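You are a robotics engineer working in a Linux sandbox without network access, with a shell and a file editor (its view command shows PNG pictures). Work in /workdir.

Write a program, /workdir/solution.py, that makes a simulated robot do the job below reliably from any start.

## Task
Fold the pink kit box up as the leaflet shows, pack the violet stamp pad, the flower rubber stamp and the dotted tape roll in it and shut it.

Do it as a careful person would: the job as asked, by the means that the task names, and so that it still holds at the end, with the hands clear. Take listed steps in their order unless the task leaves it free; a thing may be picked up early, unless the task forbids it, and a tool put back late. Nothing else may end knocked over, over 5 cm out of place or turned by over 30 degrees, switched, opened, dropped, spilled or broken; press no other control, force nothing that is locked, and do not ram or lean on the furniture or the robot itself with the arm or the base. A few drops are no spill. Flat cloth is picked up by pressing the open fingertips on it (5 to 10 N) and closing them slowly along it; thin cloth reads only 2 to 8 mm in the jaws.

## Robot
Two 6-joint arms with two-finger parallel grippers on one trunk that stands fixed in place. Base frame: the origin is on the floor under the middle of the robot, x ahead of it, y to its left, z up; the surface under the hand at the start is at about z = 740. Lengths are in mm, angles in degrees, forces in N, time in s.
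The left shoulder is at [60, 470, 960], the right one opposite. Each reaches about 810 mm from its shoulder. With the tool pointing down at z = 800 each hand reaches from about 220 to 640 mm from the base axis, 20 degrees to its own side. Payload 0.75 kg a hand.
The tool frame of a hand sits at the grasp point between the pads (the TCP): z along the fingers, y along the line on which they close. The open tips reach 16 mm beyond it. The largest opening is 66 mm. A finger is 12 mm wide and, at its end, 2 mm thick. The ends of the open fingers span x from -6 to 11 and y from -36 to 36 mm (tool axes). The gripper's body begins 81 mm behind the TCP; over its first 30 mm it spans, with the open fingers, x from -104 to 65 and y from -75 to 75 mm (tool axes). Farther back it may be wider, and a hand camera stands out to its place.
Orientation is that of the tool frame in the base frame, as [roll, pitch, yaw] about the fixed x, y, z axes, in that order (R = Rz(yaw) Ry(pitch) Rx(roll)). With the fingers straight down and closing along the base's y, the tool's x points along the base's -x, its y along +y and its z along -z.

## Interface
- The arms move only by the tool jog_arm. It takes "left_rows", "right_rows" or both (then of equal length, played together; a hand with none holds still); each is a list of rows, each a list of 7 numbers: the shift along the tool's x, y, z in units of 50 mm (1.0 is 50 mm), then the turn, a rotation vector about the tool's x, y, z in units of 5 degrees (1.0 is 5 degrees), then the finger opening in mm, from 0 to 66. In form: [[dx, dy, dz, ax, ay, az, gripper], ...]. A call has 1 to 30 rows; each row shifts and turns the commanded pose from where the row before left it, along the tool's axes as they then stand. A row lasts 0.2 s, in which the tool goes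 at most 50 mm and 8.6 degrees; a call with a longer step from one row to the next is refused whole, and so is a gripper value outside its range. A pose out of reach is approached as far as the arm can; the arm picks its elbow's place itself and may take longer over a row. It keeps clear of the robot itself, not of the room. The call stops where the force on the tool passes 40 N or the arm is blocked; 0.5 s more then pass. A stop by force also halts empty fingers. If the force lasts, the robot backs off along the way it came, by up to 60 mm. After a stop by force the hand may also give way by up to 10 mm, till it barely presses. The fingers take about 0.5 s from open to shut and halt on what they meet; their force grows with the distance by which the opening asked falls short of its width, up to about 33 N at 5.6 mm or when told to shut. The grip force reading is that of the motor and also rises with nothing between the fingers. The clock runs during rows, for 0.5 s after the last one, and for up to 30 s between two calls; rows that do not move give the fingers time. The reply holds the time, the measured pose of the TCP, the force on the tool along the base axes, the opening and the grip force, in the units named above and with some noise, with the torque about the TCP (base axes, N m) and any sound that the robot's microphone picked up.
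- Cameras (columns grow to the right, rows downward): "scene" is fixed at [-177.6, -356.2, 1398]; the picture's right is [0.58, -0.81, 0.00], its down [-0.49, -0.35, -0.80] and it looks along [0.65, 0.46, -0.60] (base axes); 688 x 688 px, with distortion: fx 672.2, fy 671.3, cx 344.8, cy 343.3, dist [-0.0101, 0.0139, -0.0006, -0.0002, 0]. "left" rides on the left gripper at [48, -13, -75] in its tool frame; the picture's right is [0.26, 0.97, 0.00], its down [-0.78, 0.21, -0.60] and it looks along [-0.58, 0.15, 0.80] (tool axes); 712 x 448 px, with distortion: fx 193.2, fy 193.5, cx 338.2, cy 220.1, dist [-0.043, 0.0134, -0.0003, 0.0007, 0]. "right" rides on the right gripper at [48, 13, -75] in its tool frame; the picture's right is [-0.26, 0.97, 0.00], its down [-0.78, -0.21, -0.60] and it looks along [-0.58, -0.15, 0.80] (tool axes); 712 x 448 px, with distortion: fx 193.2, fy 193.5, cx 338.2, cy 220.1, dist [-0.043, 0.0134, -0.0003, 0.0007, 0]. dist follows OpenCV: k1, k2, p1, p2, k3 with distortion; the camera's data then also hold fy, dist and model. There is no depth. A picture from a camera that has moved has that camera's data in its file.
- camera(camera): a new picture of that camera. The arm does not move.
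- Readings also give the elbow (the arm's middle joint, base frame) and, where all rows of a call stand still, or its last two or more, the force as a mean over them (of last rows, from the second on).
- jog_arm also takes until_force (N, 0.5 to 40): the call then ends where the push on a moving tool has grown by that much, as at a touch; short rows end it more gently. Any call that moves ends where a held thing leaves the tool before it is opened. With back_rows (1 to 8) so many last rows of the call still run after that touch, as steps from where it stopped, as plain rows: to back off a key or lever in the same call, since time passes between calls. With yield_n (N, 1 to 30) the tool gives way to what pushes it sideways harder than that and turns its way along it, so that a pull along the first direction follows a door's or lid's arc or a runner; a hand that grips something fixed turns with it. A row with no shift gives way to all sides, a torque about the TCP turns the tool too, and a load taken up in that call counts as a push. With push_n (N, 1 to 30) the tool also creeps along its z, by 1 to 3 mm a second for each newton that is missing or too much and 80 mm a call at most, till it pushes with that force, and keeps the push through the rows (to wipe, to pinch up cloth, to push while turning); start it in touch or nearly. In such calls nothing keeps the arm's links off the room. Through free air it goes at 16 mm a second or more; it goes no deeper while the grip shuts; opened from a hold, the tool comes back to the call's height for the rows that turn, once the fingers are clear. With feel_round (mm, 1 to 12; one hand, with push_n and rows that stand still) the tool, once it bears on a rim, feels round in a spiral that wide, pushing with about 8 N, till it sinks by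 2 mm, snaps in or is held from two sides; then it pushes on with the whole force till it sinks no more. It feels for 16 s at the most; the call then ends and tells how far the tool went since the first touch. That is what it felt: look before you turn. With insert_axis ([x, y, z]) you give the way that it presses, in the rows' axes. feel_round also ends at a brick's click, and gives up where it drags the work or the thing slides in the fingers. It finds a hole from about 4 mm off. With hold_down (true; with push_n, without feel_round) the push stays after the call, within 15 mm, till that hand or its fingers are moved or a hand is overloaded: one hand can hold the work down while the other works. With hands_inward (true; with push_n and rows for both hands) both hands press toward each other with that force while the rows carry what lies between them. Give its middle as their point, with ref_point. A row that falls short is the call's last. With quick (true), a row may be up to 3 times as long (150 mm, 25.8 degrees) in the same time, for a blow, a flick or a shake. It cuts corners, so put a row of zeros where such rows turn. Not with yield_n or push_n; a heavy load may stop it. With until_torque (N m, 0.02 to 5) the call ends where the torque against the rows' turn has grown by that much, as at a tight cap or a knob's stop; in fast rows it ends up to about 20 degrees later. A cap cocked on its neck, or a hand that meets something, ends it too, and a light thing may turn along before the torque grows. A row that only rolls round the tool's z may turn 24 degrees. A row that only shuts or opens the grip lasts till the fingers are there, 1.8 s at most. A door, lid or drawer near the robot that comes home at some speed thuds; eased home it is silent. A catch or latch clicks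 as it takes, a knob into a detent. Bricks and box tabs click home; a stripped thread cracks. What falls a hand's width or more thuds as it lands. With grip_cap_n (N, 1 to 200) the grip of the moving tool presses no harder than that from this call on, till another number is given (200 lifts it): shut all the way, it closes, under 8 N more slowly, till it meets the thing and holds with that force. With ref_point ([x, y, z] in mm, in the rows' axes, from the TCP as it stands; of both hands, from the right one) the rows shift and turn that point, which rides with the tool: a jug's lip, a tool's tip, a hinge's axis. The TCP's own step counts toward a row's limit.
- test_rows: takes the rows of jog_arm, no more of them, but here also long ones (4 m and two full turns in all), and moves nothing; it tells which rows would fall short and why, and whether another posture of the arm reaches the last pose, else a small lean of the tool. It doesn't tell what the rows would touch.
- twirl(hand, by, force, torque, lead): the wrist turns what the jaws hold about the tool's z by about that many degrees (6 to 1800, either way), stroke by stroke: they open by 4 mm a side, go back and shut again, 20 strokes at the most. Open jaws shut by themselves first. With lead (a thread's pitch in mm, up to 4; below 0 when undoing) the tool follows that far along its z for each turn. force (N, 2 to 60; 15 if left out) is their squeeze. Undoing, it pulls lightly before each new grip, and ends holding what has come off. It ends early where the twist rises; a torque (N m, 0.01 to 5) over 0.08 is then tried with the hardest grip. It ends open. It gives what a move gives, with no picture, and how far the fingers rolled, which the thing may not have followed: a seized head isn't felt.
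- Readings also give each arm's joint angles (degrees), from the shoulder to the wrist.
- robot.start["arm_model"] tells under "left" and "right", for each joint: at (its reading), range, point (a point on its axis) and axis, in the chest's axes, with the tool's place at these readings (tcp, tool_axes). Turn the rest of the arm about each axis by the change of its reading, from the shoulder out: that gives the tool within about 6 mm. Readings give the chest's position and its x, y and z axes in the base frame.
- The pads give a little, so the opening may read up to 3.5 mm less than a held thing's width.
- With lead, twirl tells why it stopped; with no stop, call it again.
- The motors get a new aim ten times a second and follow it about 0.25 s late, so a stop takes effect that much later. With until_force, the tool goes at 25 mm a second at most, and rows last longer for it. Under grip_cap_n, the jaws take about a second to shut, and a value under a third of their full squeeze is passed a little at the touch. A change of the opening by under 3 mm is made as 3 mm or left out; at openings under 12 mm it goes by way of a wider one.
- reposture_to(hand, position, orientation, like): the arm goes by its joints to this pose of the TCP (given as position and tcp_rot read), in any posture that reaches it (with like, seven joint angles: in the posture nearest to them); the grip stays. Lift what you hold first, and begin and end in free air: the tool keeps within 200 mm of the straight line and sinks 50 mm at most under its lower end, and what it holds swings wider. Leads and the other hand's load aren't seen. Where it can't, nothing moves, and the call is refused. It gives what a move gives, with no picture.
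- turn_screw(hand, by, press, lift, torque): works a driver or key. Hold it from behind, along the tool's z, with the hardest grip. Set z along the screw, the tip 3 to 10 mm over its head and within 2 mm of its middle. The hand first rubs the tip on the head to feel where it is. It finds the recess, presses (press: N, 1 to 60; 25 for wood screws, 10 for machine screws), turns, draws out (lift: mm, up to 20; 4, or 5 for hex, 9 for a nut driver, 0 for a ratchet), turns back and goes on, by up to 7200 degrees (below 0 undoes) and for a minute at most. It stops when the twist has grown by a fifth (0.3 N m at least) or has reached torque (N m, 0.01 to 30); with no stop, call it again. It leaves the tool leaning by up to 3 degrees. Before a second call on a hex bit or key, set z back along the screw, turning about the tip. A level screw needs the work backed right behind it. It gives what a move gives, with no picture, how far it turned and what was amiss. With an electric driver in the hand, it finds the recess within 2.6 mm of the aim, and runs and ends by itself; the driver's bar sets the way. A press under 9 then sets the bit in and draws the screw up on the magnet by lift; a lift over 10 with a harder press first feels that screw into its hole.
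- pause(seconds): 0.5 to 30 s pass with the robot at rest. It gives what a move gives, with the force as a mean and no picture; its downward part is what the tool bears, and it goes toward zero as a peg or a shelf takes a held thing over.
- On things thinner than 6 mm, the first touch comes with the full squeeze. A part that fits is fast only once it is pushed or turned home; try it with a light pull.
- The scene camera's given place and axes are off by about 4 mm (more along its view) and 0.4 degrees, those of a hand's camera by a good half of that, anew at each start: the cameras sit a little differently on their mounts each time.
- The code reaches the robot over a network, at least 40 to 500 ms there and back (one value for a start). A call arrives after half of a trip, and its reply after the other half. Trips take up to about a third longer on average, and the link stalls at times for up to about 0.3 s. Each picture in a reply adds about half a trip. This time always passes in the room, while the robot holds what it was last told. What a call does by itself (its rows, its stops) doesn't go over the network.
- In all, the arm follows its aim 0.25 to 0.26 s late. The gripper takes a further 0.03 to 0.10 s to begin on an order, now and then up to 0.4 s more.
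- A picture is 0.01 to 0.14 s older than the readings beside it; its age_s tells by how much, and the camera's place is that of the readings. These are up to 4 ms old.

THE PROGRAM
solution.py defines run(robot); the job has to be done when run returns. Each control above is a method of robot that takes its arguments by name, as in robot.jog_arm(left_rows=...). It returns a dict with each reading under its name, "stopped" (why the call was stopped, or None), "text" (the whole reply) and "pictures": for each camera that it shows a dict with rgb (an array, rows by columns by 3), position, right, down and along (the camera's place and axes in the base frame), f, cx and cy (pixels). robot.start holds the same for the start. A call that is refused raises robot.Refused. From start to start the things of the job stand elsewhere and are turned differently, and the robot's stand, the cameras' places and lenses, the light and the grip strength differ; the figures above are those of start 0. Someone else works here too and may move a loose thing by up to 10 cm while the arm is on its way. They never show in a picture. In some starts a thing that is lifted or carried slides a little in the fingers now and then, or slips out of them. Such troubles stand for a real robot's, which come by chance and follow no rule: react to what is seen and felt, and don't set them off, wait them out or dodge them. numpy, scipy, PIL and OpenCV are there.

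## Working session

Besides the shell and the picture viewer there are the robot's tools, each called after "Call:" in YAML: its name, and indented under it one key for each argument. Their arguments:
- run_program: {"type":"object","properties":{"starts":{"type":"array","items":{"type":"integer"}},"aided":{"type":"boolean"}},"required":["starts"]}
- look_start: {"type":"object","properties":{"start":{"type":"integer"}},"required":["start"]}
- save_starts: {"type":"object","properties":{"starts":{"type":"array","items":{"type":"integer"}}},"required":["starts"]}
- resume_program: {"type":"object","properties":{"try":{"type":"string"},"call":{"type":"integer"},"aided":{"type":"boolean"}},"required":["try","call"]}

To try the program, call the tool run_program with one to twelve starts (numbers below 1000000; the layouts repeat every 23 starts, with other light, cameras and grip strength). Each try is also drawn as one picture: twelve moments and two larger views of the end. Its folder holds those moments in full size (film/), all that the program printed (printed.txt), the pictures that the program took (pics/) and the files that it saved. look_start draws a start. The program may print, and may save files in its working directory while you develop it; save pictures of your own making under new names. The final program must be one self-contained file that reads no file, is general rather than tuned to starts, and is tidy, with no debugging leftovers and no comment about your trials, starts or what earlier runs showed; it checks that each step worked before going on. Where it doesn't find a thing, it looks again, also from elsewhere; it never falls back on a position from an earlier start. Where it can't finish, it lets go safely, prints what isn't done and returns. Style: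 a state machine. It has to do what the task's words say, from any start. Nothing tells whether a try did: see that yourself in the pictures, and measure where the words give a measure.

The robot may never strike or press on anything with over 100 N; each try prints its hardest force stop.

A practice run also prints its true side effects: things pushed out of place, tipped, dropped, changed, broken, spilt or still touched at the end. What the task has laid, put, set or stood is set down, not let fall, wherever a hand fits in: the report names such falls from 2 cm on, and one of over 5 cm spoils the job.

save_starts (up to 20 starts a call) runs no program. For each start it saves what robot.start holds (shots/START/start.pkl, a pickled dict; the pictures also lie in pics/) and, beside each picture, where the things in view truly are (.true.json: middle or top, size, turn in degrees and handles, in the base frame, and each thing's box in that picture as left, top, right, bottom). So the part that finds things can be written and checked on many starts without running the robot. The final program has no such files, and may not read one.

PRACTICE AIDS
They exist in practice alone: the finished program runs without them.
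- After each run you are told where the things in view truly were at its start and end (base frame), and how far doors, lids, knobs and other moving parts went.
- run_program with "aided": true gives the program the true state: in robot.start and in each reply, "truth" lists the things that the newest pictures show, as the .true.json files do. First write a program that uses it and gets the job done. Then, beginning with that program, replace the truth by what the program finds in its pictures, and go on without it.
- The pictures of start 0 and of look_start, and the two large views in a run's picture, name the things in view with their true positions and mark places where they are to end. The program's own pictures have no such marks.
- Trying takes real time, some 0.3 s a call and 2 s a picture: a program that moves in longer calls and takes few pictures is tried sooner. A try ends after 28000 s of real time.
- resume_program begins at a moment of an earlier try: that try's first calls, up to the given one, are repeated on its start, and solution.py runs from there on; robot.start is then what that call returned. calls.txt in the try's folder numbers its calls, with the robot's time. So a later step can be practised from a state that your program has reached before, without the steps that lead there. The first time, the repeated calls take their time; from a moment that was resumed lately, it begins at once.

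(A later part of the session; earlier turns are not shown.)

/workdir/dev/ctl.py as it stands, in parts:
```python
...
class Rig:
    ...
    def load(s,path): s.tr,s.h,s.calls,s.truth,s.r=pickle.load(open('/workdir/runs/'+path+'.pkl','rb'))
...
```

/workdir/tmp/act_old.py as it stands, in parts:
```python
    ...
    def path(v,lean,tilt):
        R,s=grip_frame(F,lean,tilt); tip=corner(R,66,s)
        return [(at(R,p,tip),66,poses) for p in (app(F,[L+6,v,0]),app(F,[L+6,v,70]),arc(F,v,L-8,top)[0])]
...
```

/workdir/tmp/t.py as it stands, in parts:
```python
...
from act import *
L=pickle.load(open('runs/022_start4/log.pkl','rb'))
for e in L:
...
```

```bash
cd /workdir; cat dev/ctl.py dev/plan.py
```

```text
from track import *
import os,re
from itertools import product
np.set_printoptions(precision=1,suppress=True,linewidth=200)
KP=np.array([73,276,260,62,100,60.])
HANDS=('left','right'); Z3=np.zeros(3)
def tool(p,az,tilt,roll): return pose(Rz(rad(az))@Ry(rad(90-tilt))@Rx(rad(roll))@TOOL0,p)
def at(R,p,point): return pose(R,np.asarray(p,float)-R@np.asarray(point,float))
def slack(q,way):
    """How far the command has to lead a joint that moves the given way."""
    out=UP[0]*np.cos(q[1])+UP[1]*np.sin(q[1])
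    return rad(np.array([.22,.36+.0017*abs(out),.48,.13,.13,.13])*way+[0,-.1-.0007*out,-.07,0,0,0])
class Hand:
    def __init__(s,name,r):
        s.name=name; s.cmd=read_pose(r,name); s.goal=read_q(r,name); s.pull=s.goal.copy(); s.way=np.zeros(6); s.run=np.zeros(6)
        s.grip=float(np.clip(r[name+'_gripper_width'],0,66)); s.force=Z3
class Rig:
    def __init__(s,robot):
        s.robot=robot; s.r=robot.start; s.tr=Tracker(); s.h={h:Hand(h,s.r) for h in HANDS}; s.truth={}; s.log=[]; s.calls=0; s.nviews=0; s.clicks=0
    def q(s,h):
        q=read_q(s.r,h); p=ik(h,read_pose(s.r,h),q); return p if p is not None and np.abs(p-q).max()<.005 else q
    def now(s,h): return s.tr.true_pose(h,read_q(s.r,h),read_pose(s.r,h))
    def aim(s,h): return fk(h,s.h[h].goal+s.tr.offsets(h))
    def force(s,h): return np.array(s.r.get(h+'_mean force',s.r[h+'_ft_force']))
    def width(s,h): return s.r[h+'_gripper_width']
    def joints(s,h,T,near=None):
        S=ik_all(h,T)
        if not S or S[0][4]<rad(6): raise ValueError(f'{h} cannot reach {T[:3,3]}')
        return S[0]-s.tr.offsets(h)
    def command(s,h,q,F):
        """The pose to ask for so that the arm, for all its softness and friction, gets to q and pushes with F."""
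        H=s.h[h]; Jv=jac(h,q); Jv=Jv[:3]+np.cross(Jv[3:].T,fk(h,q)[:3,2]*16).T; c=q+Jv.T@F/1000/KP
        d=c-H.pull; moved=np.abs(d)>rad(.04); way=np.where(moved,np.sign(d),H.way)
        H.run=np.where(way==H.way,H.run,0)+np.abs(d)*moved; H.way=way; H.pull=np.where(moved,c,H.pull)
        return fk(h,c+slack(q,way))
    def play(s,tracks,free=False,tries=4,**kw):
        """tracks: hand -> list of (joints, grip, force)."""
        n=max(len(t) for t in tracks.values()); tracks={h:list(t)+[t[-1]]*(n-len(t)) for h,t in tracks.items()}
        seq=[]; prev={h:s.h[h].cmd for h in tracks}
        for i in range(n):
            new={h:s.command(h,t[i][0],np.asarray(t[i][2],float)) for h,t in tracks.items()}; steps=[inv(prev[h])@new[h] for h in tracks]
            k=1+int(max(max(np.linalg.norm(D[:3,3])/49,deg(np.linalg.norm(logr(D[:3,:3])))/8.4) for D in steps))
            seq+=[(i,{h:lerp(prev[h],new[h],(j+1)/k) for h in tracks}) for j in range(k)]; prev=new
        for first in range(0,len(seq),30):
            part=seq[first:first+30]; args={h+'_rows':[] for h in tracks}
            for (i,step),h in product(part,tracks):
                H=s.h[h]; D=inv(H.cmd)@step[h]; H.cmd=step[h]; H.goal,H.grip,F=tracks[h][i]; H.force=np.asarray(F,float)
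                args[h+'_rows'].append([*map(float,D[:3,3]/50),*map(float,deg(logr(D[:3,:3]))/5),float(H.grip)])
            s.r=s.robot.jog_arm(**args,**kw); s.calls+=1; why=s.r['stopped']
            s.log.append(dict(r={k:v for k,v in s.r.items() if k not in('pictures','truth')},h={h:dict(s.h[h].__dict__) for h in HANDS}))
            for line in s.r['text'].splitlines():
                if line.startswith('heard'): print('   SOUND',s.calls,line[:100]); s.clicks+=line.count('click')
            if not why: continue
            print('   STOPPED',s.calls,why[:70]); rest={h:[(H.goal,H.grip,H.force)] for h,H in s.h.items() if H.force.any()}
            for h,H in s.h.items(): H.cmd=read_pose(s.r,h); H.goal=s.q(h); H.pull=H.goal.copy(); H.way[:]=0; H.run[:]=0; H.force=Z3
            if 'left the tool' not in why or not tries: return False
            row=re.search(r'row (\d+)',why); i=part[min(int(row.group(1)),len(part))-1][0] if row else part[-1][0]
            return s.play({**rest,**{h:t[i:] for h,t in tracks.items()}},free,tries-1,**kw)
        for h in tracks:
            if np.linalg.norm(s.miss(h))>35: raise ValueError(f'{h} lost {s.miss(h)} {s.r["text"][:200]}')
            if free and not s.h[h].force.any(): s.learn(h)
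        return True
    def learn(s,h,gain=.8):
        """After a move through free air: put the joints' miss down to our record of the commanded pose."""
        H=s.h[h]; q=ik(h,read_pose(s.r,h),H.goal); q=read_q(s.r,h) if q is None else q
        e=H.goal-q
        if np.abs(e[[3,5]]).max()>rad(.8): e[[3,5]]=e[[3,5]].sum()/2*np.cos(q[4])
        e=np.where(H.run>rad(.1),e,0); D=inv(fk(h,H.goal))@fk(h,H.goal-gain*e); H.cmd=H.cmd@D; H.pull=H.pull-gain*e
    def line(s,h,goals,grip=None,force=None,step=15,turn=6,ease=True):
        H=s.h[h]; A=s.aim(h); q=H.goal; out=[]; goals=goals if isinstance(goals,list) else [goals]
        for k,B in enumerate(goals):
            d=np.linalg.norm(A[:3,3]-B[:3,3]); n=int(np.ceil(max(d/step,deg(np.linalg.norm(logr(A[:3,:3].T@B[:3,:3])))/turn,1)))
            ts=[(i+1)/n for i in range(n)]
            if ease and k==len(goals)-1 and d/n>5: ts.insert(-1,1-.3/n)
            for t in ts: q=s.joints(h,lerp(A,B,t),q); out.append((q,H.grip if grip is None else grip,Z3 if force is None else force))
            A=B
        return out
    def swing(s,h,T,grip=None):
        H=s.h[h]; q=s.joints(h,T); n=max(1,int(np.ceil((np.abs(q-H.goal)/rad([3,3,3,6,6,7])).max())))
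        return [(H.goal+(q-H.goal)*t/n,H.grip if grip is None else grip,Z3) for t in [*range(1,n),n-.4,n-.1,n]]
    def go(s,h,goals,free=False,**kw): return s.play({h:s.line(h,goals,**kw)},free)
    def miss(s,h,point=(0,0,16)): return app(s.now(h),point)-app(s.aim(h),point)
    def settle(s,h,tol=.7,tries=3):
        H=s.h[h]
        for _ in range(tries):
            if np.linalg.norm(s.miss(h))<tol: return True
            H.pull=s.q(h); H.run[:]=0; s.play({h:[(H.goal,H.grip,H.force)]},free=True)
        return np.linalg.norm(s.miss(h))<tol
    def look(s,c,track=True,**kw):
        r=s.robot.camera(camera=c); s.calls+=1; v=View(c,r['pictures'][c],s.r); s.nviews+=1
        for t in r.get('truth',[]): s.truth[t['name'].replace('pink kit box ','')]=t
        s.log.append(dict(cam=c,pic=v.pic,truth=r.get('truth'),r={k:v for k,v in s.r.items() if k not in('pictures','truth')},x=s.tr.x.copy(),P=s.tr.P.copy(),call=s.calls))
        if track:
            if c in ARM: s.tr.moved(c,v.q)
            s.tr.update([v],**kw); cv2.imwrite(f'v{s.calls:04d}_{c}.jpg',overlay(s.tr,v))
        else: cv2.imwrite(f'v{s.calls:04d}_{c}.jpg',(255*(v.pic['rgb'][...,::-1]/255.)**.8).astype(np.uint8))
        return v
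    def mark(s,name):
        pickle.dump((s.tr,s.h,s.calls,s.truth,s.r),open(f'mark_{name}.pkl','wb')); print('MARK',name,'call',s.calls,'time',s.r['time'])
    def load(s,path): s.tr,s.h,s.calls,s.truth,s.r=pickle.load(open('/workdir/runs/'+path+'.pkl','rb'))
    def save(s): pickle.dump(s.log,open('log.pkl','wb'))
    def B(s): return s.tr.box()
    def now_ang(s): return {k:t['now'] for k,t in s.truth.items() if abs(t.get('now',0))>.4}
PARK={'left':tool([280,400,1020],-20,0,0),'right':tool([280,-400,1020],20,0,0)}
def calibrate(g):
    g.play({h:g.swing(h,PARK[h]) for h in HANDS},True)
    v=g.look('scene',track=False); b=g.truth['pink kit box']; g.tr.x[BOX:BOX+2]=b['centre'][:2]; g.tr.x[BOX+5]=rad(b['yaw']); g.tr.update([v])
    for h,sg in (('left',1),('right',-1)):
        for p,az,tilt,roll in [([340,110*sg+40,940],-50*sg,0,0),([400,30*sg+40,880],-60*sg,25,50*sg),([330,40+60*sg,870],-80*sg,20,-50*sg),([420,100*sg+20,860],-30*sg,10,0)]:
            g.play({h:g.swing(h,tool(p,az,tilt,roll))},True); m=g.miss(h); g.settle(h,tries=1); m2=g.miss(h); v=g.look(h,fingers=True); print(h,v.good,v.found,m,m2)
        g.play({h:g.swing(h,PARK[h])},True)
from ctl import *
OTHER={'left':'right','right':'left'}
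def body(h,w):
    """Spheres (x, y, z, radius) that fill the hand, in tool axes."""
    c=-15 if h=='left' else 15
    S=[(x,y,z,12) for x in (-13,18) for y in (-63,-32,0,32,63) for z in (-93,-105)]+[(55,c,-86,15),(38,c,-98,10)]
    S+=[(x,y,z,15) for x in (-45,-68,-89) for y in (-11,11) for z in (-107,-127)]+[(0,0,z,32) for z in (-135,-165,-200)]
    S+=[(x,s*(w/2+y),z,r) for s in (-1,1) for x,y,z,r in ((-11,17,-45,12),(9,17,-45,12),(0,20,-68,14),(-5,11,-20,8),(7,11,-20,8))]
    return np.array(S,float)
def spheres(h,q,w):
    T,P,_=fk(h,q,True); S=body(h,w); arm=[[*(P[3]+t*(P[2]-P[3])),36] for t in (.15,.35,.55,.8,1)]
    return np.r_[np.c_[app(T,S[:,:3]),S[:,3]],arm]
def panel_gap(poses,S,skip=()):
    best=np.inf
    for n,T in poses.items():
        if n in skip: continue
        P=np.array(PANELS[n][3]); x=app(inv(T),S[:,:3]); d=np.maximum(np.maximum(P.min(0)-x[:,:2],x[:,:2]-P.max(0)),0)
        best=min(best,(np.sqrt((d*d).sum(1)+x[:,2]**2)-S[:,3]).min()-HALF)
    return best
def room_gap(S):
    x,z,r=S[:,0],S[:,2],S[:,3]
    return min((z-r-740).min(),(np.hypot(np.maximum(x-178,0),np.maximum(z-835,0))-r).min())
def gap(A,B): return (np.linalg.norm(A[:,None,:3]-B[None,:,:3],axis=2)-A[:,None,3]-B[None,:,3]).min()
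def posture(h,T):
    S=ik_all(h,T); return S[0] if S else None
def comfort(q):
    """1 or more where the arm is well away from its limits and from a straight wrist or elbow, 0 at the least that works."""
    d=deg(q)
    return min((d[4]-13)/14,(122-d[4])/10,(d[2]-28)/22,(170-d[2])/10,(68-d[1])/8,(125-abs(d[3]))/25,(168-abs(d[5]))/15)
def rate(g,h,path,avoid=None,why=False):
    """path: list of (pose, opening, panel poses or None)."""
    out=[]
    for T,w,poses in path:
        q=posture(h,T)
        if q is None: return -9
        out.append(comfort(q-g.tr.offsets(h)*[1,1,1,0,1,0]))
        if out[-1]<0 and not why: return out[-1]-1
        S=spheres(h,q,w); out.append((room_gap(S)-1)/8)
        if poses: out.append((panel_gap(poses,S[:-15]) -3)/12)
        if avoid is not None: out.append((gap(S,avoid)-4)/20)
    return np.round(out,1) if why else min(min(out),1)+.02*min(np.mean(out),3)
def choose(g,h,options,path,cost=lambda o:0,avoid=None,tag=''):
    s=[rate(g,h,path(*o),avoid)-cost(o) for o in options]; i=int(np.argmax(s))
    print('  plan',tag,h,options[i],round(s[i],2))
    return options[i],s[i]
def arm_now(g,h): return spheres(h,g.q(h)+g.tr.offsets(h),g.width(h))
```

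```bash
cd /workdir; cat dev/paths.py dev/act.py; cat solution.py; cat lib.py mont.py
```

```text
from plan import *
from itertools import product
TIP=16.9
EDGE={'right side':49.5,'left side':49.5,'right lid wing':41,'left lid wing':41,'lid flap':41}
def crease(poses,name):
    par,piv,ax,_=PANELS[name]; a=np.array([*ax,0.])
    return poses[par]@pose(np.stack([np.cross([0,0,1],a),-a,[0,0,1]],1),[*piv,0])
def across(F,lean,tilt,side):
    return F[:3,:3]@Ry(rad(lean))@Rx(-rad(tilt))@frame([0,0,-1],[side,0,0])
def tip_of(R,w,side=0):
    xs=np.array([-6.,11]); ys=np.array([side] if side else [-1,1])*w/2
    low=lambda v,k:v.mean() if abs(R[2,k])<.02 else v[np.argmin(v*R[2,k])]
    return np.array([low(xs,0),low(ys,1),TIP])
def radial(a): a=rad(a); return np.array([np.cos(a),0,np.sin(a)]),np.array([-np.sin(a),0,np.cos(a)])
def sweep_point(L,d,lean,a,v):
    u,t=radial(a); return L*u-HALF*t-d*radial(max(a,84.3-lean))[0]+[0,v,0]
def ear_pose(B,name,a,side,wall=86):
    """The hand upright with its pads on either face of an ear that stands at a degrees."""
    F=crease(panel_poses(B,{PANELS[name][0]:wall}),name); u,t=radial(a); n=F[:3,:3]@t*side
    R=frame([0,0,-1],n); return at(R,app(F,39*u+[0,np.sign(F[2,1])*126,0]),[2.5,0,TIP])
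def roll_path(F,over,v,tilt,side):
    """Rows of (pose, opening, force, angles) that raise the front wall and curl the inner wall over and down."""
    rows=[]
    for s in np.arange(0,3.01,1/16):
        front,top,inner=[np.interp(s,[0,.3,1,2,3],a) for a in ([0,17,90,90,90],[over,over+15,over+13,90,90],[0,9,4,12,90])]
        psi=front+top+inner; u,t=radial(psi); lean=np.interp(s,[0,.4,1,2,2.7,3],[42,42,24,15,3,0])
        d=np.interp(psi,[over,45,100],[min(54*np.sin(rad(over))-3,9),13,13])
        p=49.2*radial(front)[0]+6.6*radial(front+top)[0]+47.5*u-HALF*t-d*radial(max(psi,114-lean))[0]+[0,v,0]
        w=np.interp(s,[0,.6,1.2,2],[0,0,52,47]) if s<=2 else (HALF+1-p[0])/np.cos(rad(lean))
        R=across(F,lean,tilt,side); tip=np.array([tip_of(R,w)[0],-side*(w/2+np.interp(psi,[150,190],[2.5,0])),TIP])
        f=t*np.interp(s,[0,1,1.4,3],[1,3,5,6])-u*4*np.clip((70-psi)/30,0,1); f[0]*=s<=2
        rows.append((at(R,app(F,p),tip),w,F[:3,:3]@f,np.array([front,top,inner])))
    return rows
from paths import *
DOWN=np.array([0,0,-1.]); TABLE=740.
def up(T,d): return pose(p=[0,0,d])@T
def show(g,tag,*more,cam='scene'):
    g.look(cam,track=False); b=g.truth['pink kit box']
    print(tag,*more,{''.join(w[0] for w in k.split()):round(v) for k,v in g.now_ang().items() if 'front ear' not in k},[int(c) for c in b['centre']],b['yaw'],b['tilt'] or '')
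def clearance(g,h,track):
    other=arm_now(g,OTHER[h]); return min(gap(spheres(h,q+g.tr.offsets(h),w),other) for q,w,_ in track)
def travel(g,h,T,grip=None,z=850):
    high=lambda P:up(P,max(0,z-P[2,3])); o=OTHER[h]
    if g.aim(h)[2,3]<z-1: g.go(h,high(g.aim(h)),step=25)
    if not g.h[o].force.any() and clearance(g,h,g.swing(h,high(T),grip)+g.swing(h,T,grip)[-1:])<60: park(g,o)
    c=clearance(g,h,g.swing(h,high(T),grip))
    if c<15: print('   TIGHT',h,round(c))
    g.play({h:g.swing(h,high(T),grip)},True); g.go(h,T,True,step=25)
def park(g,h):
    A=g.aim(h)
    if A[2,3]<849: g.go(h,up(A,850-A[2,3]),step=25)
    g.play({h:g.swing(h,PARK[h])},True)
def wait(g,t): g.r=g.robot.pause(seconds=t); g.calls+=1
def track(g,h,pts,grip=None,**kw):
    return g.play({h:[(g.joints(h,T),g.h[h].grip if grip is None else grip,f) for T,f in pts]},**kw)
def touch(g,h,R,p,tip,force=0):
    """Comes down on p until the tip stalls, and presses; returns how much higher than p it stands."""
    p=np.array(p,float); g.go(h,at(R,p+[0,0,3],tip),step=6); z=app(g.now(h),tip)[2]
    for d in np.arange(1,-10,-2.):
        g.go(h,at(R,p+[0,0,d],tip)); z0,z=z,app(g.now(h),tip)[2]
        if z0-z<.7 and z-(p[2]+d)>1.2: break
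    g.go(h,up(at(R,p,tip),z-p[2]),force=DOWN*force)
    return round(float(z-p[2]),2)
def swept(h,path): return np.concatenate([spheres(h,posture(h,T),w) for T,w,*_ in path])
def hold(g,h,spots,path,force=24,grip=12,poses=None):
    """Presses on one of the spots (panel, x, y), clear of the other hand's path."""
    avoid=swept(OTHER[h],path); sg=-1 if h=='left' else 1; P=g.tr.poses()
    def spot(k,az,tilt,roll,z=0):
        p=app(P[spots[k][0]],[*spots[k][1:],HALF]); R=tool(p,az,tilt,0)[:3,:3]@Rz(rad(roll)); tip=tip_of(R,grip)
        return at(R,p+[0,0,z],tip),p,tip
    opts=list(product(range(len(spots)),sg*np.arange(0,121,30),(10,20,30,40),(0,180)))
    o,score=choose(g,h,opts,lambda *o:[(spot(*o,z)[0],grip,ps) for z,ps in ((0,poses or P),(0,P),(60,None))],lambda o:o[2]/300+o[0]/100,avoid,'hold')
    T,p,tip=spot(*o); travel(g,h,up(T,12),grip); touch(g,h,T[:3,:3],p,tip,force)
def unhold(g,h,rise=20):
    T=g.aim(h); g.go(h,T); g.go(h,up(T,rise),step=8)
def natural(h,p):
    d=p-shoulder(h); return tool(p,deg(np.arctan2(d[1],d[0])),np.clip((np.hypot(d[0],d[1])-480)/5.5,8,42),0)[:3,:3]
def drag(g,goal,spots=((0,150),(0,-150)),force=8):
    B=g.B(); spots=dict(zip(HANDS,sorted(([*s,HALF] for s in spots),key=lambda s:-app(B,s)[1]))); tip=np.array([11,0,TIP]); dz={}
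    for h,s in spots.items():
        p=app(B,s); R=natural(h,p); travel(g,h,at(R,p+[0,0,12],tip),8); dz[h]=touch(g,h,R,p,tip,force)
    n=int(max(np.linalg.norm(app(goal,s)-app(B,s)) for s in spots.values())/8)+2; tracks={}
    for h,s in spots.items():
        P=np.array([app(lerp(B,goal,t),s) for t in np.linspace(0,1,n+1)])+[0,0,dz[h]]
        tracks[h]=[(g.joints(h,at(natural(h,p),p,tip)),8,force*(DOWN+.35*unit(p-o))) for o,p in zip(P,P[1:])]
    g.play(tracks); print('  drag',dz,[g.miss(h) for h in HANDS])
    for h in HANDS: unhold(g,h)
    g.tr.x[BOX:BOX+2]=goal[:2,3]; g.tr.x[BOX+5]=np.arctan2(goal[1,0],goal[0,0]); g.tr.slipped(6,2)
def pry(g,h,name,L,inset,v,side,top=24,press=24):
    for k in range(6):
        if pry_once(g,h,name,L,inset-(0,0,3,0,3,5)[k]*(inset>10),v+(0,6,-6)[k%3],side,top,press,(9,9,10,10,11,9)[k]): return True
def pry_once(g,h,name,L,inset,v,side,top,press,cap):
    w=L+inset+4; level=deg(2*HALF/w)+.2; tip=np.array([2.5,-side*w/2,TIP])
    def step(lean,z=0,force=0):
        a=rad(max(-lean,0)); span=inset*np.cos(a)+np.sqrt(L*L-(inset*np.sin(a))**2)
        return at(across(F,lean,0,side),app(F,[-inset,v,HALF+z]),[2.5,-side*(span if force else w)/2,TIP]),DOWN*force
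    F=crease(g.tr.poses(),name); travel(g,h,step(level,14)[0],w); g.tr.slipped(4,1); g.look(h)
    F=crease(g.tr.poses(),name); g.go(h,step(level,7)[0],True); g.settle(h,tries=2)
    e=touch(g,h,across(F,level,0,side),app(F,[-inset,v,HALF]),tip,press); lean=0; gripping=lambda:g.r[h+'_gripper_force']>3.5 and g.width(h)>L-3
    track(g,h,[step(l,e,press) for l in [level]*7+list(np.linspace(level,-.5,16))],L-8,grip_cap_n=cap); ws=[g.width(h)]
    for seg in np.array_split(np.arange(-1.5,-top-.1,-1.4),3):
        if not gripping(): break
        track(g,h,[step(l,e,press) for l in seg]); lean=seg[-1]; ws.append(g.width(h))
    ok=gripping()
    if ok: wait(g,6)
    track(g,h,[step(lean*l,e,press*k) for l,k in zip(np.linspace(1,.5,5),(.8,.6,.4,.3,.2))])
    g.play({h:g.line(h,[up(g.aim(h),d) for d in (1,3,6,9,14,25,40)],grip=w)},grip_cap_n=200); g.look(h,track=False)
    a=g.truth.get(name,{}).get('now'); print('  pried',name,e,ws,ok,a); g.tr.expect(name,15 if ok else 3,4); return ok
def sweep(g,h,name,v,lean,tilt,side,top,spots,need=4,push=5,dwell=30):
    L=EDGE[name]; a0=g.tr.angles()[name]; F=crease(g.tr.poses(),name); R=across(F,lean,tilt,side); tip=tip_of(R,66,side)
    def P(a,out=0):
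        d=np.interp(a,[a0,50,90],[np.clip(L*np.sin(rad(a0))-3,1,11),11,14]); return at(R,app(F,sweep_point(L,d,lean,a,v)+[out,0,0]),tip)
    hold(g,OTHER[h],spots,[(P(a),66) for a in np.linspace(a0,top,5)],poses=panel_poses(g.B(),{**g.tr.angles(),name:top}))
    travel(g,h,at(R,app(F,[L+6,v,30]),tip),66); g.tr.slipped(1.5,.5); g.look(h); F=crease(g.tr.poses(),name); a0=g.tr.angles()[name]; R=across(F,lean,tilt,side)
    g.go(h,[up(P(a0,6),15),P(a0,5)],True,step=8); pts=[(P(a0,2),Z3),(P(a0),Z3)]
    for a in [*np.arange(a0+3,top-2,4.),top]:
        u,t=radial(a); pts.append((P(a),F[:3,:3]@(t*need*min((a-a0+10)/35,1)-u*push*np.clip((75-a)/30,0,1))))
    track(g,h,pts); wait(g,dwell); g.look(h,track=False); at_top=g.truth.get(name,{}).get('now')
    rest=.6*top-3; track(g,h,[(P(a),Z3) for a in np.arange(top-5,rest-22,-8.)]); g.go(h,up(g.aim(h),60),step=20); g.tr.expect(name,rest,6)
    g.look(h,track=False); print('  swept',name,round(a0),at_top,g.truth[name]['now']); park(g,h); unhold(g,OTHER[h])
def ear(g,h,name,side,top=158,dwell=30,deep=0,spots=None):
    wall=PANELS[name][0]; P=lambda a,w:up(ear_pose(g.B(),name,a,side,w),-deep); w0=g.tr.angles()[wall]
    hold(g,OTHER[h],spots,[(P(a,86),3) for a in np.linspace(0,top,7)])
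    travel(g,h,up(P(0,w0),30),24); g.tr.slipped(1.5,.5); g.look(h); w0=g.tr.angles()[wall]; a0=g.tr.angles()[name]
    g.go(h,P(a0,w0),True,step=8); g.play({h:g.line(h,[P(a0,w0)]*3,grip=0)},grip_cap_n=200)
    track(g,h,[(P(a,w0+(86-w0)*min(a/30,1)),Z3) for a in np.linspace(a0,top,27)[1:]]); show(g,'   at',g.miss(h),g.width(h),cam=h)
    wait(g,dwell); track(g,h,[(P(a,86),Z3) for a in np.arange(top-6,85,-7.)])
    g.play({h:g.line(h,[g.aim(h)]*2,grip=20)}); g.go(h,up(g.aim(h),40),step=15); g.tr.expect(name,85,8); show(g,'  set'); park(g,h); unhold(g,OTHER[h])
def station(g,x,y,spots=((0,150),(0,-150))):
    for k in range(4):
        B=g.B(); yaw=g.tr.x[BOX+5]; d=np.array([x,y])-B[:2,3]; print('  box',B[:2,3],round(deg(yaw),1))
        if np.abs(d).max()<10 and abs(yaw)<rad(3): return
        drag(g,pose(Rz(-.15*yaw),[*(B[:2,3]+d+unit(d)*min(.25*np.linalg.norm(d),10)),B[2,3]]),spots)
        for h in HANDS: park(g,h)
        g.look('scene')
def shift(g,h,y,spot=(0,0),force=9):
    B=g.B(); p=app(B,[*spot,HALF]); tip=np.array([11,0,TIP]); R=natural(h,p); d=np.array([0,y-B[1,3],0])
    travel(g,h,at(R,p+[0,0,12],tip),8); p[2]+=touch(g,h,R,p,tip,force)
    track(g,h,[(at(natural(h,p+d*t),p+d*t,tip),force*(DOWN+.35*unit(d))) for t in np.linspace(0,1,int(abs(d[1])/8)+2)[1:]]); unhold(g,h)
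    g.tr.x[BOX:BOX+2]+=d[:2]; g.tr.slipped(6,2); park(g,h); g.look('scene'); print('  shifted',g.tr.x[BOX:BOX+3],round(deg(g.tr.x[BOX+5]),1))
def clasp(g,h,path,ys=(20,30),force=18):
    """Takes a side wall upright between the pads and presses the box on the table by it."""
    def spot(wall,y,tilt,side,out=0,z=0):
        F=crease(g.tr.poses(),wall); k=F[:3,1]@g.B()[:3,1]; R=across(F,0,tilt*k,side)
        return at(R,app(F,[out,y*k,12+z]),[2.5,0,TIP])
    opts=list(product(('left side','right side'),ys,(-40,-30,-20,20,30,40),(1,-1)))
    o,_=choose(g,h,opts,lambda *o:[(spot(*o,0,z),w,None) for z,w in ((0,3),(60,30))],lambda o:o[1]/200,swept(OTHER[h],path),'clasp')
    travel(g,h,spot(*o,5,55),34); g.tr.slipped(1.5,.5); g.look(h); g.go(h,spot(*o,5),True,step=10)
    g.play({h:g.line(h,[spot(*o,1),spot(*o),spot(*o)],grip=0)},grip_cap_n=200); g.go(h,g.aim(h),force=DOWN*force); show(g,'  clasp',g.width(h),cam=h)
def unclasp(g,h):
    g.go(h,g.aim(h)); g.play({h:g.line(h,[g.aim(h)]*2,grip=30)}); g.go(h,up(g.aim(h),55),step=15)
def roll(g,h,v,tilt,side,over=12):
    path=lambda:roll_path(crease(g.tr.poses(),'front wall'),over,v,tilt,side); P=path()
    clasp(g,OTHER[h],P[::4])
    out=pose(p=crease(g.tr.poses(),'front wall')[:3,0]*9)
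    travel(g,h,up(out@P[0][0],30),0); g.tr.slipped(1.5,.5); g.look(h); P=path(); print('  seen',{k:round(g.tr.angles()[k]) for k in ('wall top','inner wall')})
    g.go(h,out@P[0][0],True,step=8)
    g.play({h:[(g.joints(h,T),w,f) for T,w,f,*_ in P[:39]]},grip_cap_n=18); return P
def lock(g,h,side=-1):
    F=crease(g.tr.poses(),'front wall'); before=g.clicks
    def pinch(w,z,grip,force=0): return g.joints(h,at(across(F,0,0,side),app(F,[HALF,0,z]),[2.5,side*w/2,TIP])),grip,DOWN*force
    g.play({h:[pinch(w,z,w) for w,z in ((37,20),(35,16),(32,12),(28,8),(25,7))]})
    for k in range(3):
        w=g.width(h); g.play({h:[pinch(w+(10-w)*t,7+6*t,0) for t in (0,0,0,.1,.2,.3,.4,.5,.6,.7,.8,.9,1,1,1)]},grip_cap_n=200)
        g.play({h:[pinch(10,z,0,f) for z,f in ((12,0),(11,0),(10,2),(9,4),(9,6),(9,8),(9,8))]}); show(g,'  down',g.width(h),cam=h)
        if g.width(h)<10.5: break
    g.play({h:[pinch(10,9,0),pinch(10,9,26),pinch(10,9,26)]}); g.go(h,up(g.aim(h),58),step=15)
    R=across(F,0,0,side); p=app(F,[-3.5,0,52]); tip=np.array([2.5,0,TIP]); g.play({h:g.line(h,[at(R,p+[0,0,12],tip)]*2,grip=0)},True); touch(g,h,R,p,tip,20); unhold(g,h)
    for n,a in (('front wall',90),('wall top',87),('inner wall',92),('left side',89),('right side',89),('left front ear',90),('right front ear',90)): g.tr.expect(n,a,1)
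def raise_back(g,h,wing,lean,side):
    def P(a,w=3,out=0):
        F=crease(g.tr.poses(),'back wall'); u,t=radial(a); x=np.sign(PANELS[wing][1][0])*87
        R=g.B()[:3,:3]@Rx(-rad(lean))@frame([0,0,-1],[side,0,0])
        return at(R,app(F,124*u+(24+out)*t)+g.B()[:3,0]*x,[2.5,0,TIP-6])
    hold(g,OTHER[h],[('base',x,y) for y in (0,-20) for x in (0,30,-30)],[(P(a),3) for a in (0,30,60,90)],poses=panel_poses(g.B(),{**g.tr.angles(),'back wall':90}))
    travel(g,h,P(0,out=45),24); g.tr.slipped(3,1); g.look(h); g.go(h,P(0),True,step=8); g.play({h:g.line(h,[P(0)]*6,grip=0)},grip_cap_n=9)
    for seg in np.array_split(np.arange(3,94,3.),3): track(g,h,[(P(a),Z3) for a in seg]); show(g,'  back',seg[-1],g.width(h),g.miss(h),cam=h)
    wait(g,30); track(g,h,[(P(a),Z3) for a in np.arange(88,50,-4.)]); g.play({h:g.line(h,[g.aim(h)]*2,grip=24)},grip_cap_n=200); g.go(h,P(52,out=45),step=12)
    g.tr.expect('back wall',51,6); g.tr.expect('lid',0,4); park(g,h); unhold(g,OTHER[h]); park(g,OTHER[h]); show(g,'  set')
def shut_path(F,back0,lid0,v,side):
    rows=[]
    for s in np.r_[np.linspace(0,1,11),np.linspace(1,2,25)[1:]]:
        back,lid=np.interp(s,[0,1,2],[back0,90,90]),np.interp(s,[0,1,2],[lid0,lid0+4,90]); psi=back+lid; u,t=radial(psi)
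        lean=np.interp(psi,[50,120,180],[50,40,35]); R=F[:3,:3]@Ry(rad(lean))@frame([0,0,-1],[0,side,0])
        p=49.2*radial(back)[0]+133*u-HALF*t-np.interp(psi,[50,110],[22,28])*radial(max(psi,108-lean))[0]+[0,v,0]
        x=max((-6,11),key=lambda x:(F[:3,:3]@t)@R[:,0]*x)
        rows.append((at(R,app(F,p),[x,0,TIP]),20,F[:3,:3]@t*np.interp(s,[0,1,2],[0,1.5,2]),back,lid))
    return rows
def steady(g,h,side,lean=36,force=20):
    F=crease(g.tr.poses(),'front wall'); R=across(F,lean,0,side); p=app(F,[-3.5,0,51]); tip=np.array([2.5,0,TIP])
    travel(g,h,at(R,p+[0,0,20],tip),0); g.tr.slipped(3,1); g.look(h); F=crease(g.tr.poses(),'front wall'); p=app(F,[-3.5,0,51])
    g.go(h,at(R,p+[0,0,8],tip),True); g.settle(h,tries=2); print('  steady',touch(g,h,R,p,tip,force),g.miss(h))
def shut(g,h,side):
    steady(g,OTHER[h],-1); a=g.tr.angles(); F=crease(g.tr.poses(),'back wall'); P=shut_path(F,a['back wall'],a['lid'],0,side); out=pose(p=F[:3,0]*20)
    print('  rate',rate(g,h,[(T,w,None) for T,w,*_ in P[::4]]),clearance(g,h,[(g.joints(h,T),w,0) for T,w,*_ in P[::4]]))
    travel(g,h,up(out@P[0][0],40),20,z=900); g.go(h,out@P[0][0],True)
    for i,j in ((0,11),(11,19),(19,25),(25,30),(30,35)):
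        g.play({h:[(g.joints(h,T),w,f) for T,w,f,*_ in P[i:j]]}); g.look(h,track=False); show(g,'  shut',round(P[j-1][3]),round(P[j-1][4]),g.miss(h))
import sys; sys.path.insert(0,'/workdir/dev')
from act import *
def run(robot):
    g=Rig(robot)
    try: work(g)
    finally: g.save()
def work(g):
    g.load('039_start4/mark_C')
    pry(g,'left','left lid wing',41,18,-215,1); pry(g,'left','right lid wing',41,18,218,1); pry(g,'left','lid flap',41,18,0,1); g.mark('pried')
    S=lambda *xs:[('lid',x,y) for x in xs for y in (140,165)]
    sweep(g,'left','left lid wing',-215,10,0,-1,150,S(0,30,60)); sweep(g,'left','right lid wing',215,10,20,1,150,S(-40,0)); sweep(g,'left','lid flap',-40,20,0,1,170,S(-40,0,30)); park(g,'right'); g.look('scene'); g.mark('wings')
    raise_back(g,'left','left lid wing',15,1); g.look('scene'); g.mark('back')
import json,pickle,numpy as np,cv2
def project(cam,P):
    P=np.asarray(P,float); d=P-np.asarray(cam['position'])
    x=d@np.asarray(cam['right']); y=d@np.asarray(cam['down']); z=d@np.asarray(cam['along'])
    z=np.where(z<1,np.nan,z)
    x=x/z;y=y/z;k1,k2,p1,p2,k3=cam['dist']; r2=x*x+y*y
    f=1+k1*r2+k2*r2*r2+k3*r2**3
    xd=x*f+2*p1*x*y+p2*(r2+2*x*x); yd=y*f+p1*(r2+2*y*y)+2*p2*x*y
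    return np.stack([cam['f']*xd+cam['cx'],cam['fy']*yd+cam['cy']],-1)
def truth(s):
    T={}
    for c in ['scene','left','right']:
        for t in json.load(open(f'/workdir/shots/{s}/pics/000_{c}.true.json'))['things']: T[t['name']]=t
    return T
def start(s): return pickle.load(open(f'/workdir/shots/{s}/start.pkl','rb'))
def boxpose(T):
    b=T['pink kit box']; c=np.array(b['centre']); y=np.radians(b['yaw'])
    if 'pink kit box lid' in T and 'pink kit box wall top' in T:
        d=np.array(T['pink kit box lid']['centre'])-T['pink kit box wall top']['centre']
        y=np.arctan2(-d[0],d[1])
    return c,y
import sys,glob,cv2,numpy as np
# mont.py cols width files...
cols=int(sys.argv[1]); w=int(sys.argv[2]); ims=[]
for f in sys.argv[3:]:
    im=cv2.imread(f); h=int(w*448/712); k=min(w/im.shape[1],h/im.shape[0]); im=cv2.resize(im,None,fx=k,fy=k,interpolation=cv2.INTER_AREA if k<1 else cv2.INTER_CUBIC)
    if f.endswith('png'): im=(255*(im/255.)**.75).astype(np.uint8)
    c=np.zeros((h,w,3),np.uint8); c[:im.shape[0],:im.shape[1]]=im[:h,:w]; cv2.putText(c,f.split('/')[-1][:-4],(3,h-5),0,.5,(0,255,255),1); ims.append(c)
while len(ims)%cols: ims.append(0*ims[0])
cv2.imwrite('/workdir/tmp/v.png',np.vstack([np.hstack(ims[i:i+cols]) for i in range(0,len(ims),cols)]))
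```

```bash
cd /workdir; cat runs/042_start4/printed.txt | cut -c1-260; ls runs/042_start4 | tail -50 | tr '\n' ' '; cat shots/4/pics/*scene*.true.json | head -c 3500
```

```text
  pried left lid wing 0.63 [55.9, 44.8] False 0.1
  pried left lid wing 0.7 [58.9, 50.9] False 0.1
  pried left lid wing 0.77 [58.9, 58.1, 56.6, 55.5] True 14.9
  pried right lid wing 1.58 [56.6, 55.9, 54.7, 35.0] False 8.4
  pried right lid wing 1.06 [56.6, 55.5, 54.0, 47.5] True 19.6
  pried lid flap 0.23 [58.5, 57.8, 56.6, 55.1] True 15.1
MARK pried call 455 time 1110.6
  plan hold right (4, np.int64(90), 40, 0) 0.5
  swept left lid wing 16 156.0 93.4
  plan hold right (0, np.int64(30), 20, 180) 0.99
  swept right lid wing 20 155.5 93.0
  plan hold right (0, np.int64(90), 20, 180) 0.99
  swept lid flap 19 8.2 8.2
MARK wings call 522 time 1356.2
  plan hold right (3, np.int64(90), 10, 180) 1.0
  back 33.0 2.7 [ 0.3  4.3 -4. ] {'lf': 8, 'llw': 90, 'l': 9, 'iw': 99, 'lbe': 88, 'rlw': 93, 'bw': 24, 'ls': 90, 'rbe': 84, 'rs': 90, 'fw': 90, 'wt': 80} [395, -96, 741] 0.0 
  back 63.0 2.7 [ 0.5  2.3 -0.7] {'lf': 8, 'llw': 90, 'l': 12, 'iw': 99, 'lbe': 88, 'rlw': 93, 'bw': 54, 'ls': 90, 'rbe': 87, 'rs': 90, 'fw': 90, 'wt': 80} [394, -96, 741] 0.0 
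  back 93.0 2.7 [0.9 0.5 9.3] {'lf': 1, 'llw': 91, 'l': -6, 'iw': 99, 'lbe': 90, 'rlw': 93, 'bw': 90, 'ls': 90, 'rbe': 90, 'rs': 90, 'fw': 90, 'wt': 80} [394, -96, 741] 0.0 
  set {'lf': 7, 'llw': 89, 'iw': 99, 'lbe': 90, 'rlw': 93, 'bw': 90, 'ls': 90, 'rbe': 90, 'rs': 90, 'fw': 90, 'wt': 80} [394, -97, 741] 0.0 
MARK back call 550 time 1442.1
calls.txt film film.png log.pkl mark_back.pkl mark_pried.pkl mark_wings.pkl pics printed.txt solution.py v0353_left.jpg v0365_left.jpg v0369_left.jpg v0381_left.jpg v0385_left.jpg v0401_left.jpg v0405_left.jpg v0417_left.jpg v0421_left.jpg v0436_left.jpg v0440_left.jpg v0455_left.jpg v0465_left.jpg v0470_left.jpg v0473_left.jpg v0486_left.jpg v0491_left.jpg v0494_left.jpg v0508_left.jpg v0513_left.jpg v0516_left.jpg v0522_scene.jpg v0531_left.jpg v0535_left.jpg v0537_left.jpg v0539_left.jpg v0549_scene.jpg v0550_scene.jpg {"time_s": 0.0, "things": [{"name": "pink kit box", "centre": [392.0, 9.0, 741.0], "size": [183.0, 143.0, 3.0], "yaw": -3.0, "tilt": 0, "foot_top_z": [740.0, 743.0], "box": [218, 307, 388, 444]}, {"name": "violet stamp pad", "centre": [444.0, -259.0, 748.0], "size": [70.0, 46.0, 17.0], "yaw": 48.0, "tilt": 0, "foot_top_z": [740.0, 757.0], "box": [464, 457, 498, 514]}, {"name": "pink kit box inside", "top": [392.0, 10.0, 743.0], "size": [156.0, 106.0], "yaw": -3.0}, {"name": "flower rubber stamp", "centre": [455.0, -347.0, 749.0], "size": [42.0, 42.0, 19.0], "yaw": 93.0, "tilt": 0, "foot_top_z": [740.0, 759.0], "box": [510, 505, 564, 558]}, {"name": "dotted tape roll", "centre": [534.0, -282.0, 749.0], "size": [45.0, 45.0, 18.0], "yaw": 161.0, "tilt": 0, "foot_top_z": [740.0, 758.0], "box": [519, 436, 560, 475]}, {"name": "pink kit box inner wall", "centre": [385.0, -143.0, 741.0], "handles": [[385.0, -159.0, 741.0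]], "moves": "turns", "axis": [-1.0, 0.04, 0.0], "pivot": [386.0, -119.0, 741.0], "now": -0.0, "shut_open": [90.0, 0.0], "box": [305, 413, 399, 502]}, {"name": "pink kit box left side", "centre": [276.0, 14.0, 741.0], "moves": "turns", "axis": [0.04, 1.0, 0.0], "pivot": [301.0, 13.0, 741.0], "now": 0.0, "shut_open": [90.0, 0.0], "box": [188, 371, 276, 463]}, {"name": "pink kit box back wall", "centre": [396.0, 105.0, 741.0], "moves": "turns", "axis": [1.0, -0.04, 0.0], "pivot": [395.0, 80.0, 741.0], "now": -0.0, "shut_open": [90.0, 0.0], "box": [200, 287, 327, 370]}, {"name": "pink kit box wall top", "centre": [387.0, -115.0, 741.0], "moves": "turns", "axis": [-1.0, 0.04, 0.0], "pivot": [387.0, -112.0, 741.0], "now": -0.0, "shut_open": [90.0, 0.0], "box": [302, 408, 396, 474]}, {"name": "pink kit box left back ear", "centre": [280.0, 109.0, 741.0], "handles": [[291.0, 130.0, 741.0]], "moves": "turns", "axis": [1.0, -0.04, 0.0], "pivot": [278.0, 82.0, 741.0], "now": 0.0, "shut_open": [90.0, 0.0], "box": [175, 346, 217, 388]}, {"name": "pink kit box front wall", "centre": [388.0, -87.0, 741.0], "moves": "turns", "axis": [-1.0, 0.04, 0.0], "pivot": [389.0, -63.0, 741.0], "now": -0.0, "shut_open": [90.0, 0.0], "box": [277, 372, 405, 473]}, {"name": "pink kit box left front ear", "centre": [272.0, -84.0, 741.0], "handles": [[281.0, -107.0, 741.0]], "moves": "turns", "axis": [-1.0, 0.04, 0.0], "pivot": [272.0, -54.0, 741.0], "now": -0.0, "shut_open": [90.0, 0.0], "box": [244, 443, 301, 493]}, {"name": "pink kit box right side", "centre": [508.0, 4.0, 741.0], "moves": "turns", "axis": [-0.04, -1.0, 0.0], "pivot": [483.0, 5.0, 741.0], "now": 0.0, "shut_open": [90.0, 0.0], "box": [329, 293, 387, 364]}, {"name": "pink kit box right back ear", "centre": [512.0, 99.0, 741.0], "handles":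 [[509.0, 120.0, 741.0]], "moves": "turns", "axis": [1.0, -0.04, 0.0], "pivot": [512.0, 72.0, 741.0], "now": 0.0, "shut_open": [90.0, 0.0], "box": [309, 274, 354, 307]}, {"name": "pink kit box lid", "centre": [400.0, 196.0, 741.0], "moves": "turns", "axis": [1.0, -0.04, 0.0], "pivot": [397.0, 129.0, 741.0], "now": -0.0, "shut_open": [90.0, 0.0], "box": [156, 241, 305, 345]}, {"name": "pink kit box left lid wing", "centre": [295.0, 203.0, 741.0], "handles": [[281.0, 216.0, 741.0]], "moves": "turns", "axis": [0.04, 1.0, 0.0], "pivot": [313.0, 200.0, 741.0], "now": 0.0, "shut_open": [90.0, 0.0], "box": [139, 291, 201, 346]}]}
```

```bash
cd /workdir; R=runs/042_start4; python3 mont.py 3 560 $R/v0494_left.jpg $R/v0508_left.jpg $R/v0513_left.jpg $R/v0522_scene.jpg $R/v0539_left.jpg $R/v0550_scene.jpg
```

```text
(no output)
```

View /workdir/tmp/v.png

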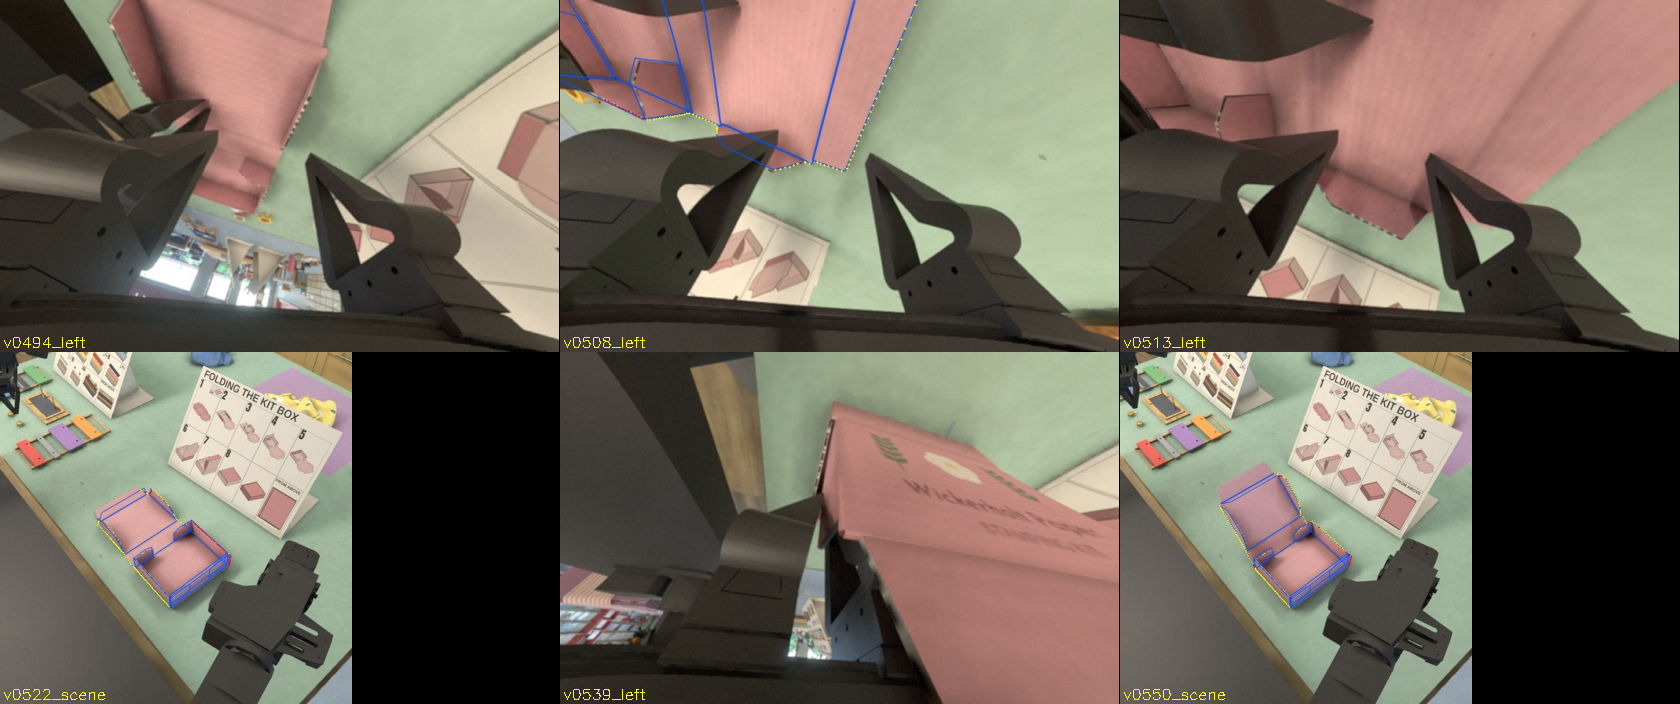

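View /workdir/start0/pics/000_scene.png

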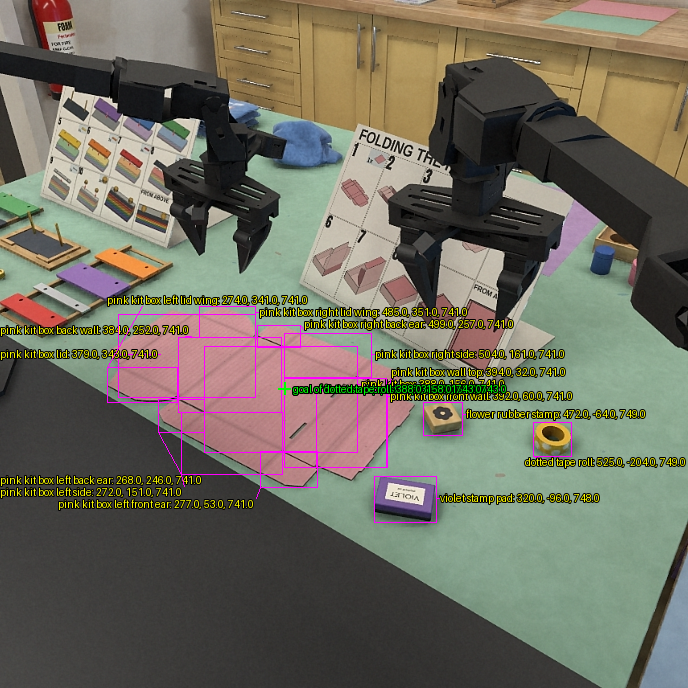

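```bash
cd /workdir; cat > tmp/l.py <<'E'
import sys; sys.path.insert(0,'/workdir/dev')
from act import *
L=pickle.load(open(sys.argv[1]+'/log.pkl','rb')); key=sys.argv[2]
for e in L:
    if 'cam' in e and e.get('truth'):
        for t in e['truth']:
            if t['name'].endswith(key): print(e['call'],e['cam'],round(e['r']['time']),t.get('now'),t['centre'],'trk',round(deg(e['x'][ANG+HINGES.index(key)]),1),end=' | ')
E
python3 tmp/l.py runs/042_start4 'lid flap'; echo; python3 tmp/l.py runs/042_start4 'back wall' | tail -c 700; ls runs; tail -3 runs/042_start4/calls.txt | cut -c1-300
```

```text
353 left 918 0.0 [399.0, 208.0, 742.0] trk 0.0 | 365 left 938 0.1 [398.0, 208.0, 742.0] trk 0.0 | 369 left 943 0.1 [398.0, 208.0, 742.0] trk 0.0 | 381 left 962 0.1 [396.0, 209.0, 742.0] trk 0.0 | 385 left 968 0.1 [396.0, 209.0, 742.0] trk 0.0 | 401 left 1001 0.1 [406.0, 206.0, 742.0] trk 0.0 | 405 left 1011 0.1 [406.0, 206.0, 742.0] trk 0.0 | 417 left 1033 0.1 [406.0, 205.0, 742.0] trk 0.0 | 421 left 1040 0.1 [406.0, 205.0, 742.0] trk 0.0 | 436 left 1072 0.1 [391.0, 205.0, 742.0] trk 0.0 | 440 left 1079 0.1 [391.0, 205.0, 742.0] trk 0.0 | 455 left 1111 15.1 [393.0, 180.0, 747.0] trk 0.0 | 465 left 1135 15.1 [394.0, 180.0, 747.0] trk 15.0 | 470 left 1178 15.2 [395.0, 180.0, 747.0] trk 18.6 | 473 left 1183 15.2 [395.0, 180.0, 747.0] trk 18.6 | 486 left 1212 15.2 [395.0, 180.0, 747.0] trk 18.6 | 491 left 1254 15.2 [394.0, 180.0, 747.0] trk 18.5 | 494 left 1259 15.2 [394.0, 180.0, 747.0] trk 18.5 | 508 left 1292 15.2 [394.0, 178.0, 747.0] trk 18.5 | 513 left 1335 8.2 [394.0, 178.0, 744.0] trk 18.7 | 516 left 1340 8.2 [394.0, 178.0, 744.0] trk 99.0 | 522 scene 1356 8.2 [394.0, 178.0, 744.0] trk 99.0 | 531 left 1374 8.2 [394.0, 178.0, 744.0] trk 100.9 | 535 left 1382 8.2 [394.0, 147.0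, 847.0] trk 100.9 | 537 left 1386 8.2 [394.0, 65.0, 921.0] trk 100.9 | 539 left 1390 1.2 [394.0, -10.0, 943.0] trk 100.9 | 549 scene 1442 7.0 [393.0, 125.0, 876.0] trk 100.9 | 550 scene 1442 7.0 [393.0, 125.0, 876.0] trk 100.9 | 
.0] trk 0.0 | 455 left 1111 0.0 [393.0, 4.0, 742.0] trk 0.0 | 465 left 1135 0.0 [395.0, 3.0, 741.0] trk 0.0 | 470 left 1178 0.0 [395.0, 3.0, 741.0] trk 0.0 | 473 left 1183 0.0 [395.0, 3.0, 741.0] trk 0.0 | 486 left 1212 -0.0 [396.0, 3.0, 741.0] trk 0.0 | 491 left 1254 -0.0 [395.0, 3.0, 741.0] trk 0.0 | 494 left 1259 -0.0 [395.0, 3.0, 741.0] trk 0.0 | 508 left 1292 -0.0 [395.0, 1.0, 741.0] trk 0.0 | 513 left 1335 -0.0 [394.0, 0.0, 741.0] trk 0.0 | 516 left 1340 -0.0 [394.0, 0.0, 741.0] trk 0.0 | 531 left 1374 0.0 [394.0, 0.0, 741.0] trk 0.0 | 535 left 1382 24.3 [394.0, -2.0, 752.0] trk 0.0 | 537 left 1386 53.7 [394.0, -10.0, 761.0] trk 0.0 | 539 left 1390 90.5 [394.0, -25.0, 766.0] trk 0.0 | 003_start14
004_start14
004_start4
005_start14
006_start14
007_start14
008_start14
009_start14
009_start4
010_start14
011_start14
012_start14
013_start14
014_start14
015_start14
016_start14
017_start14
018_start14
019_start14
020_start14
021_start14
022_start4
023_start4
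024_start4
025_start4
026_start4
027_start4
028_start4
029_start4
030_start4
031_start4
032_start4
033_start4
034_start4
035_start4
036_start4
037_start4
038_start4
039_start4
040_start4
041_start4
042_start4
548 1442.1 s jog_arm
549 1442.4 s camera
550 1442.9 s camera
```

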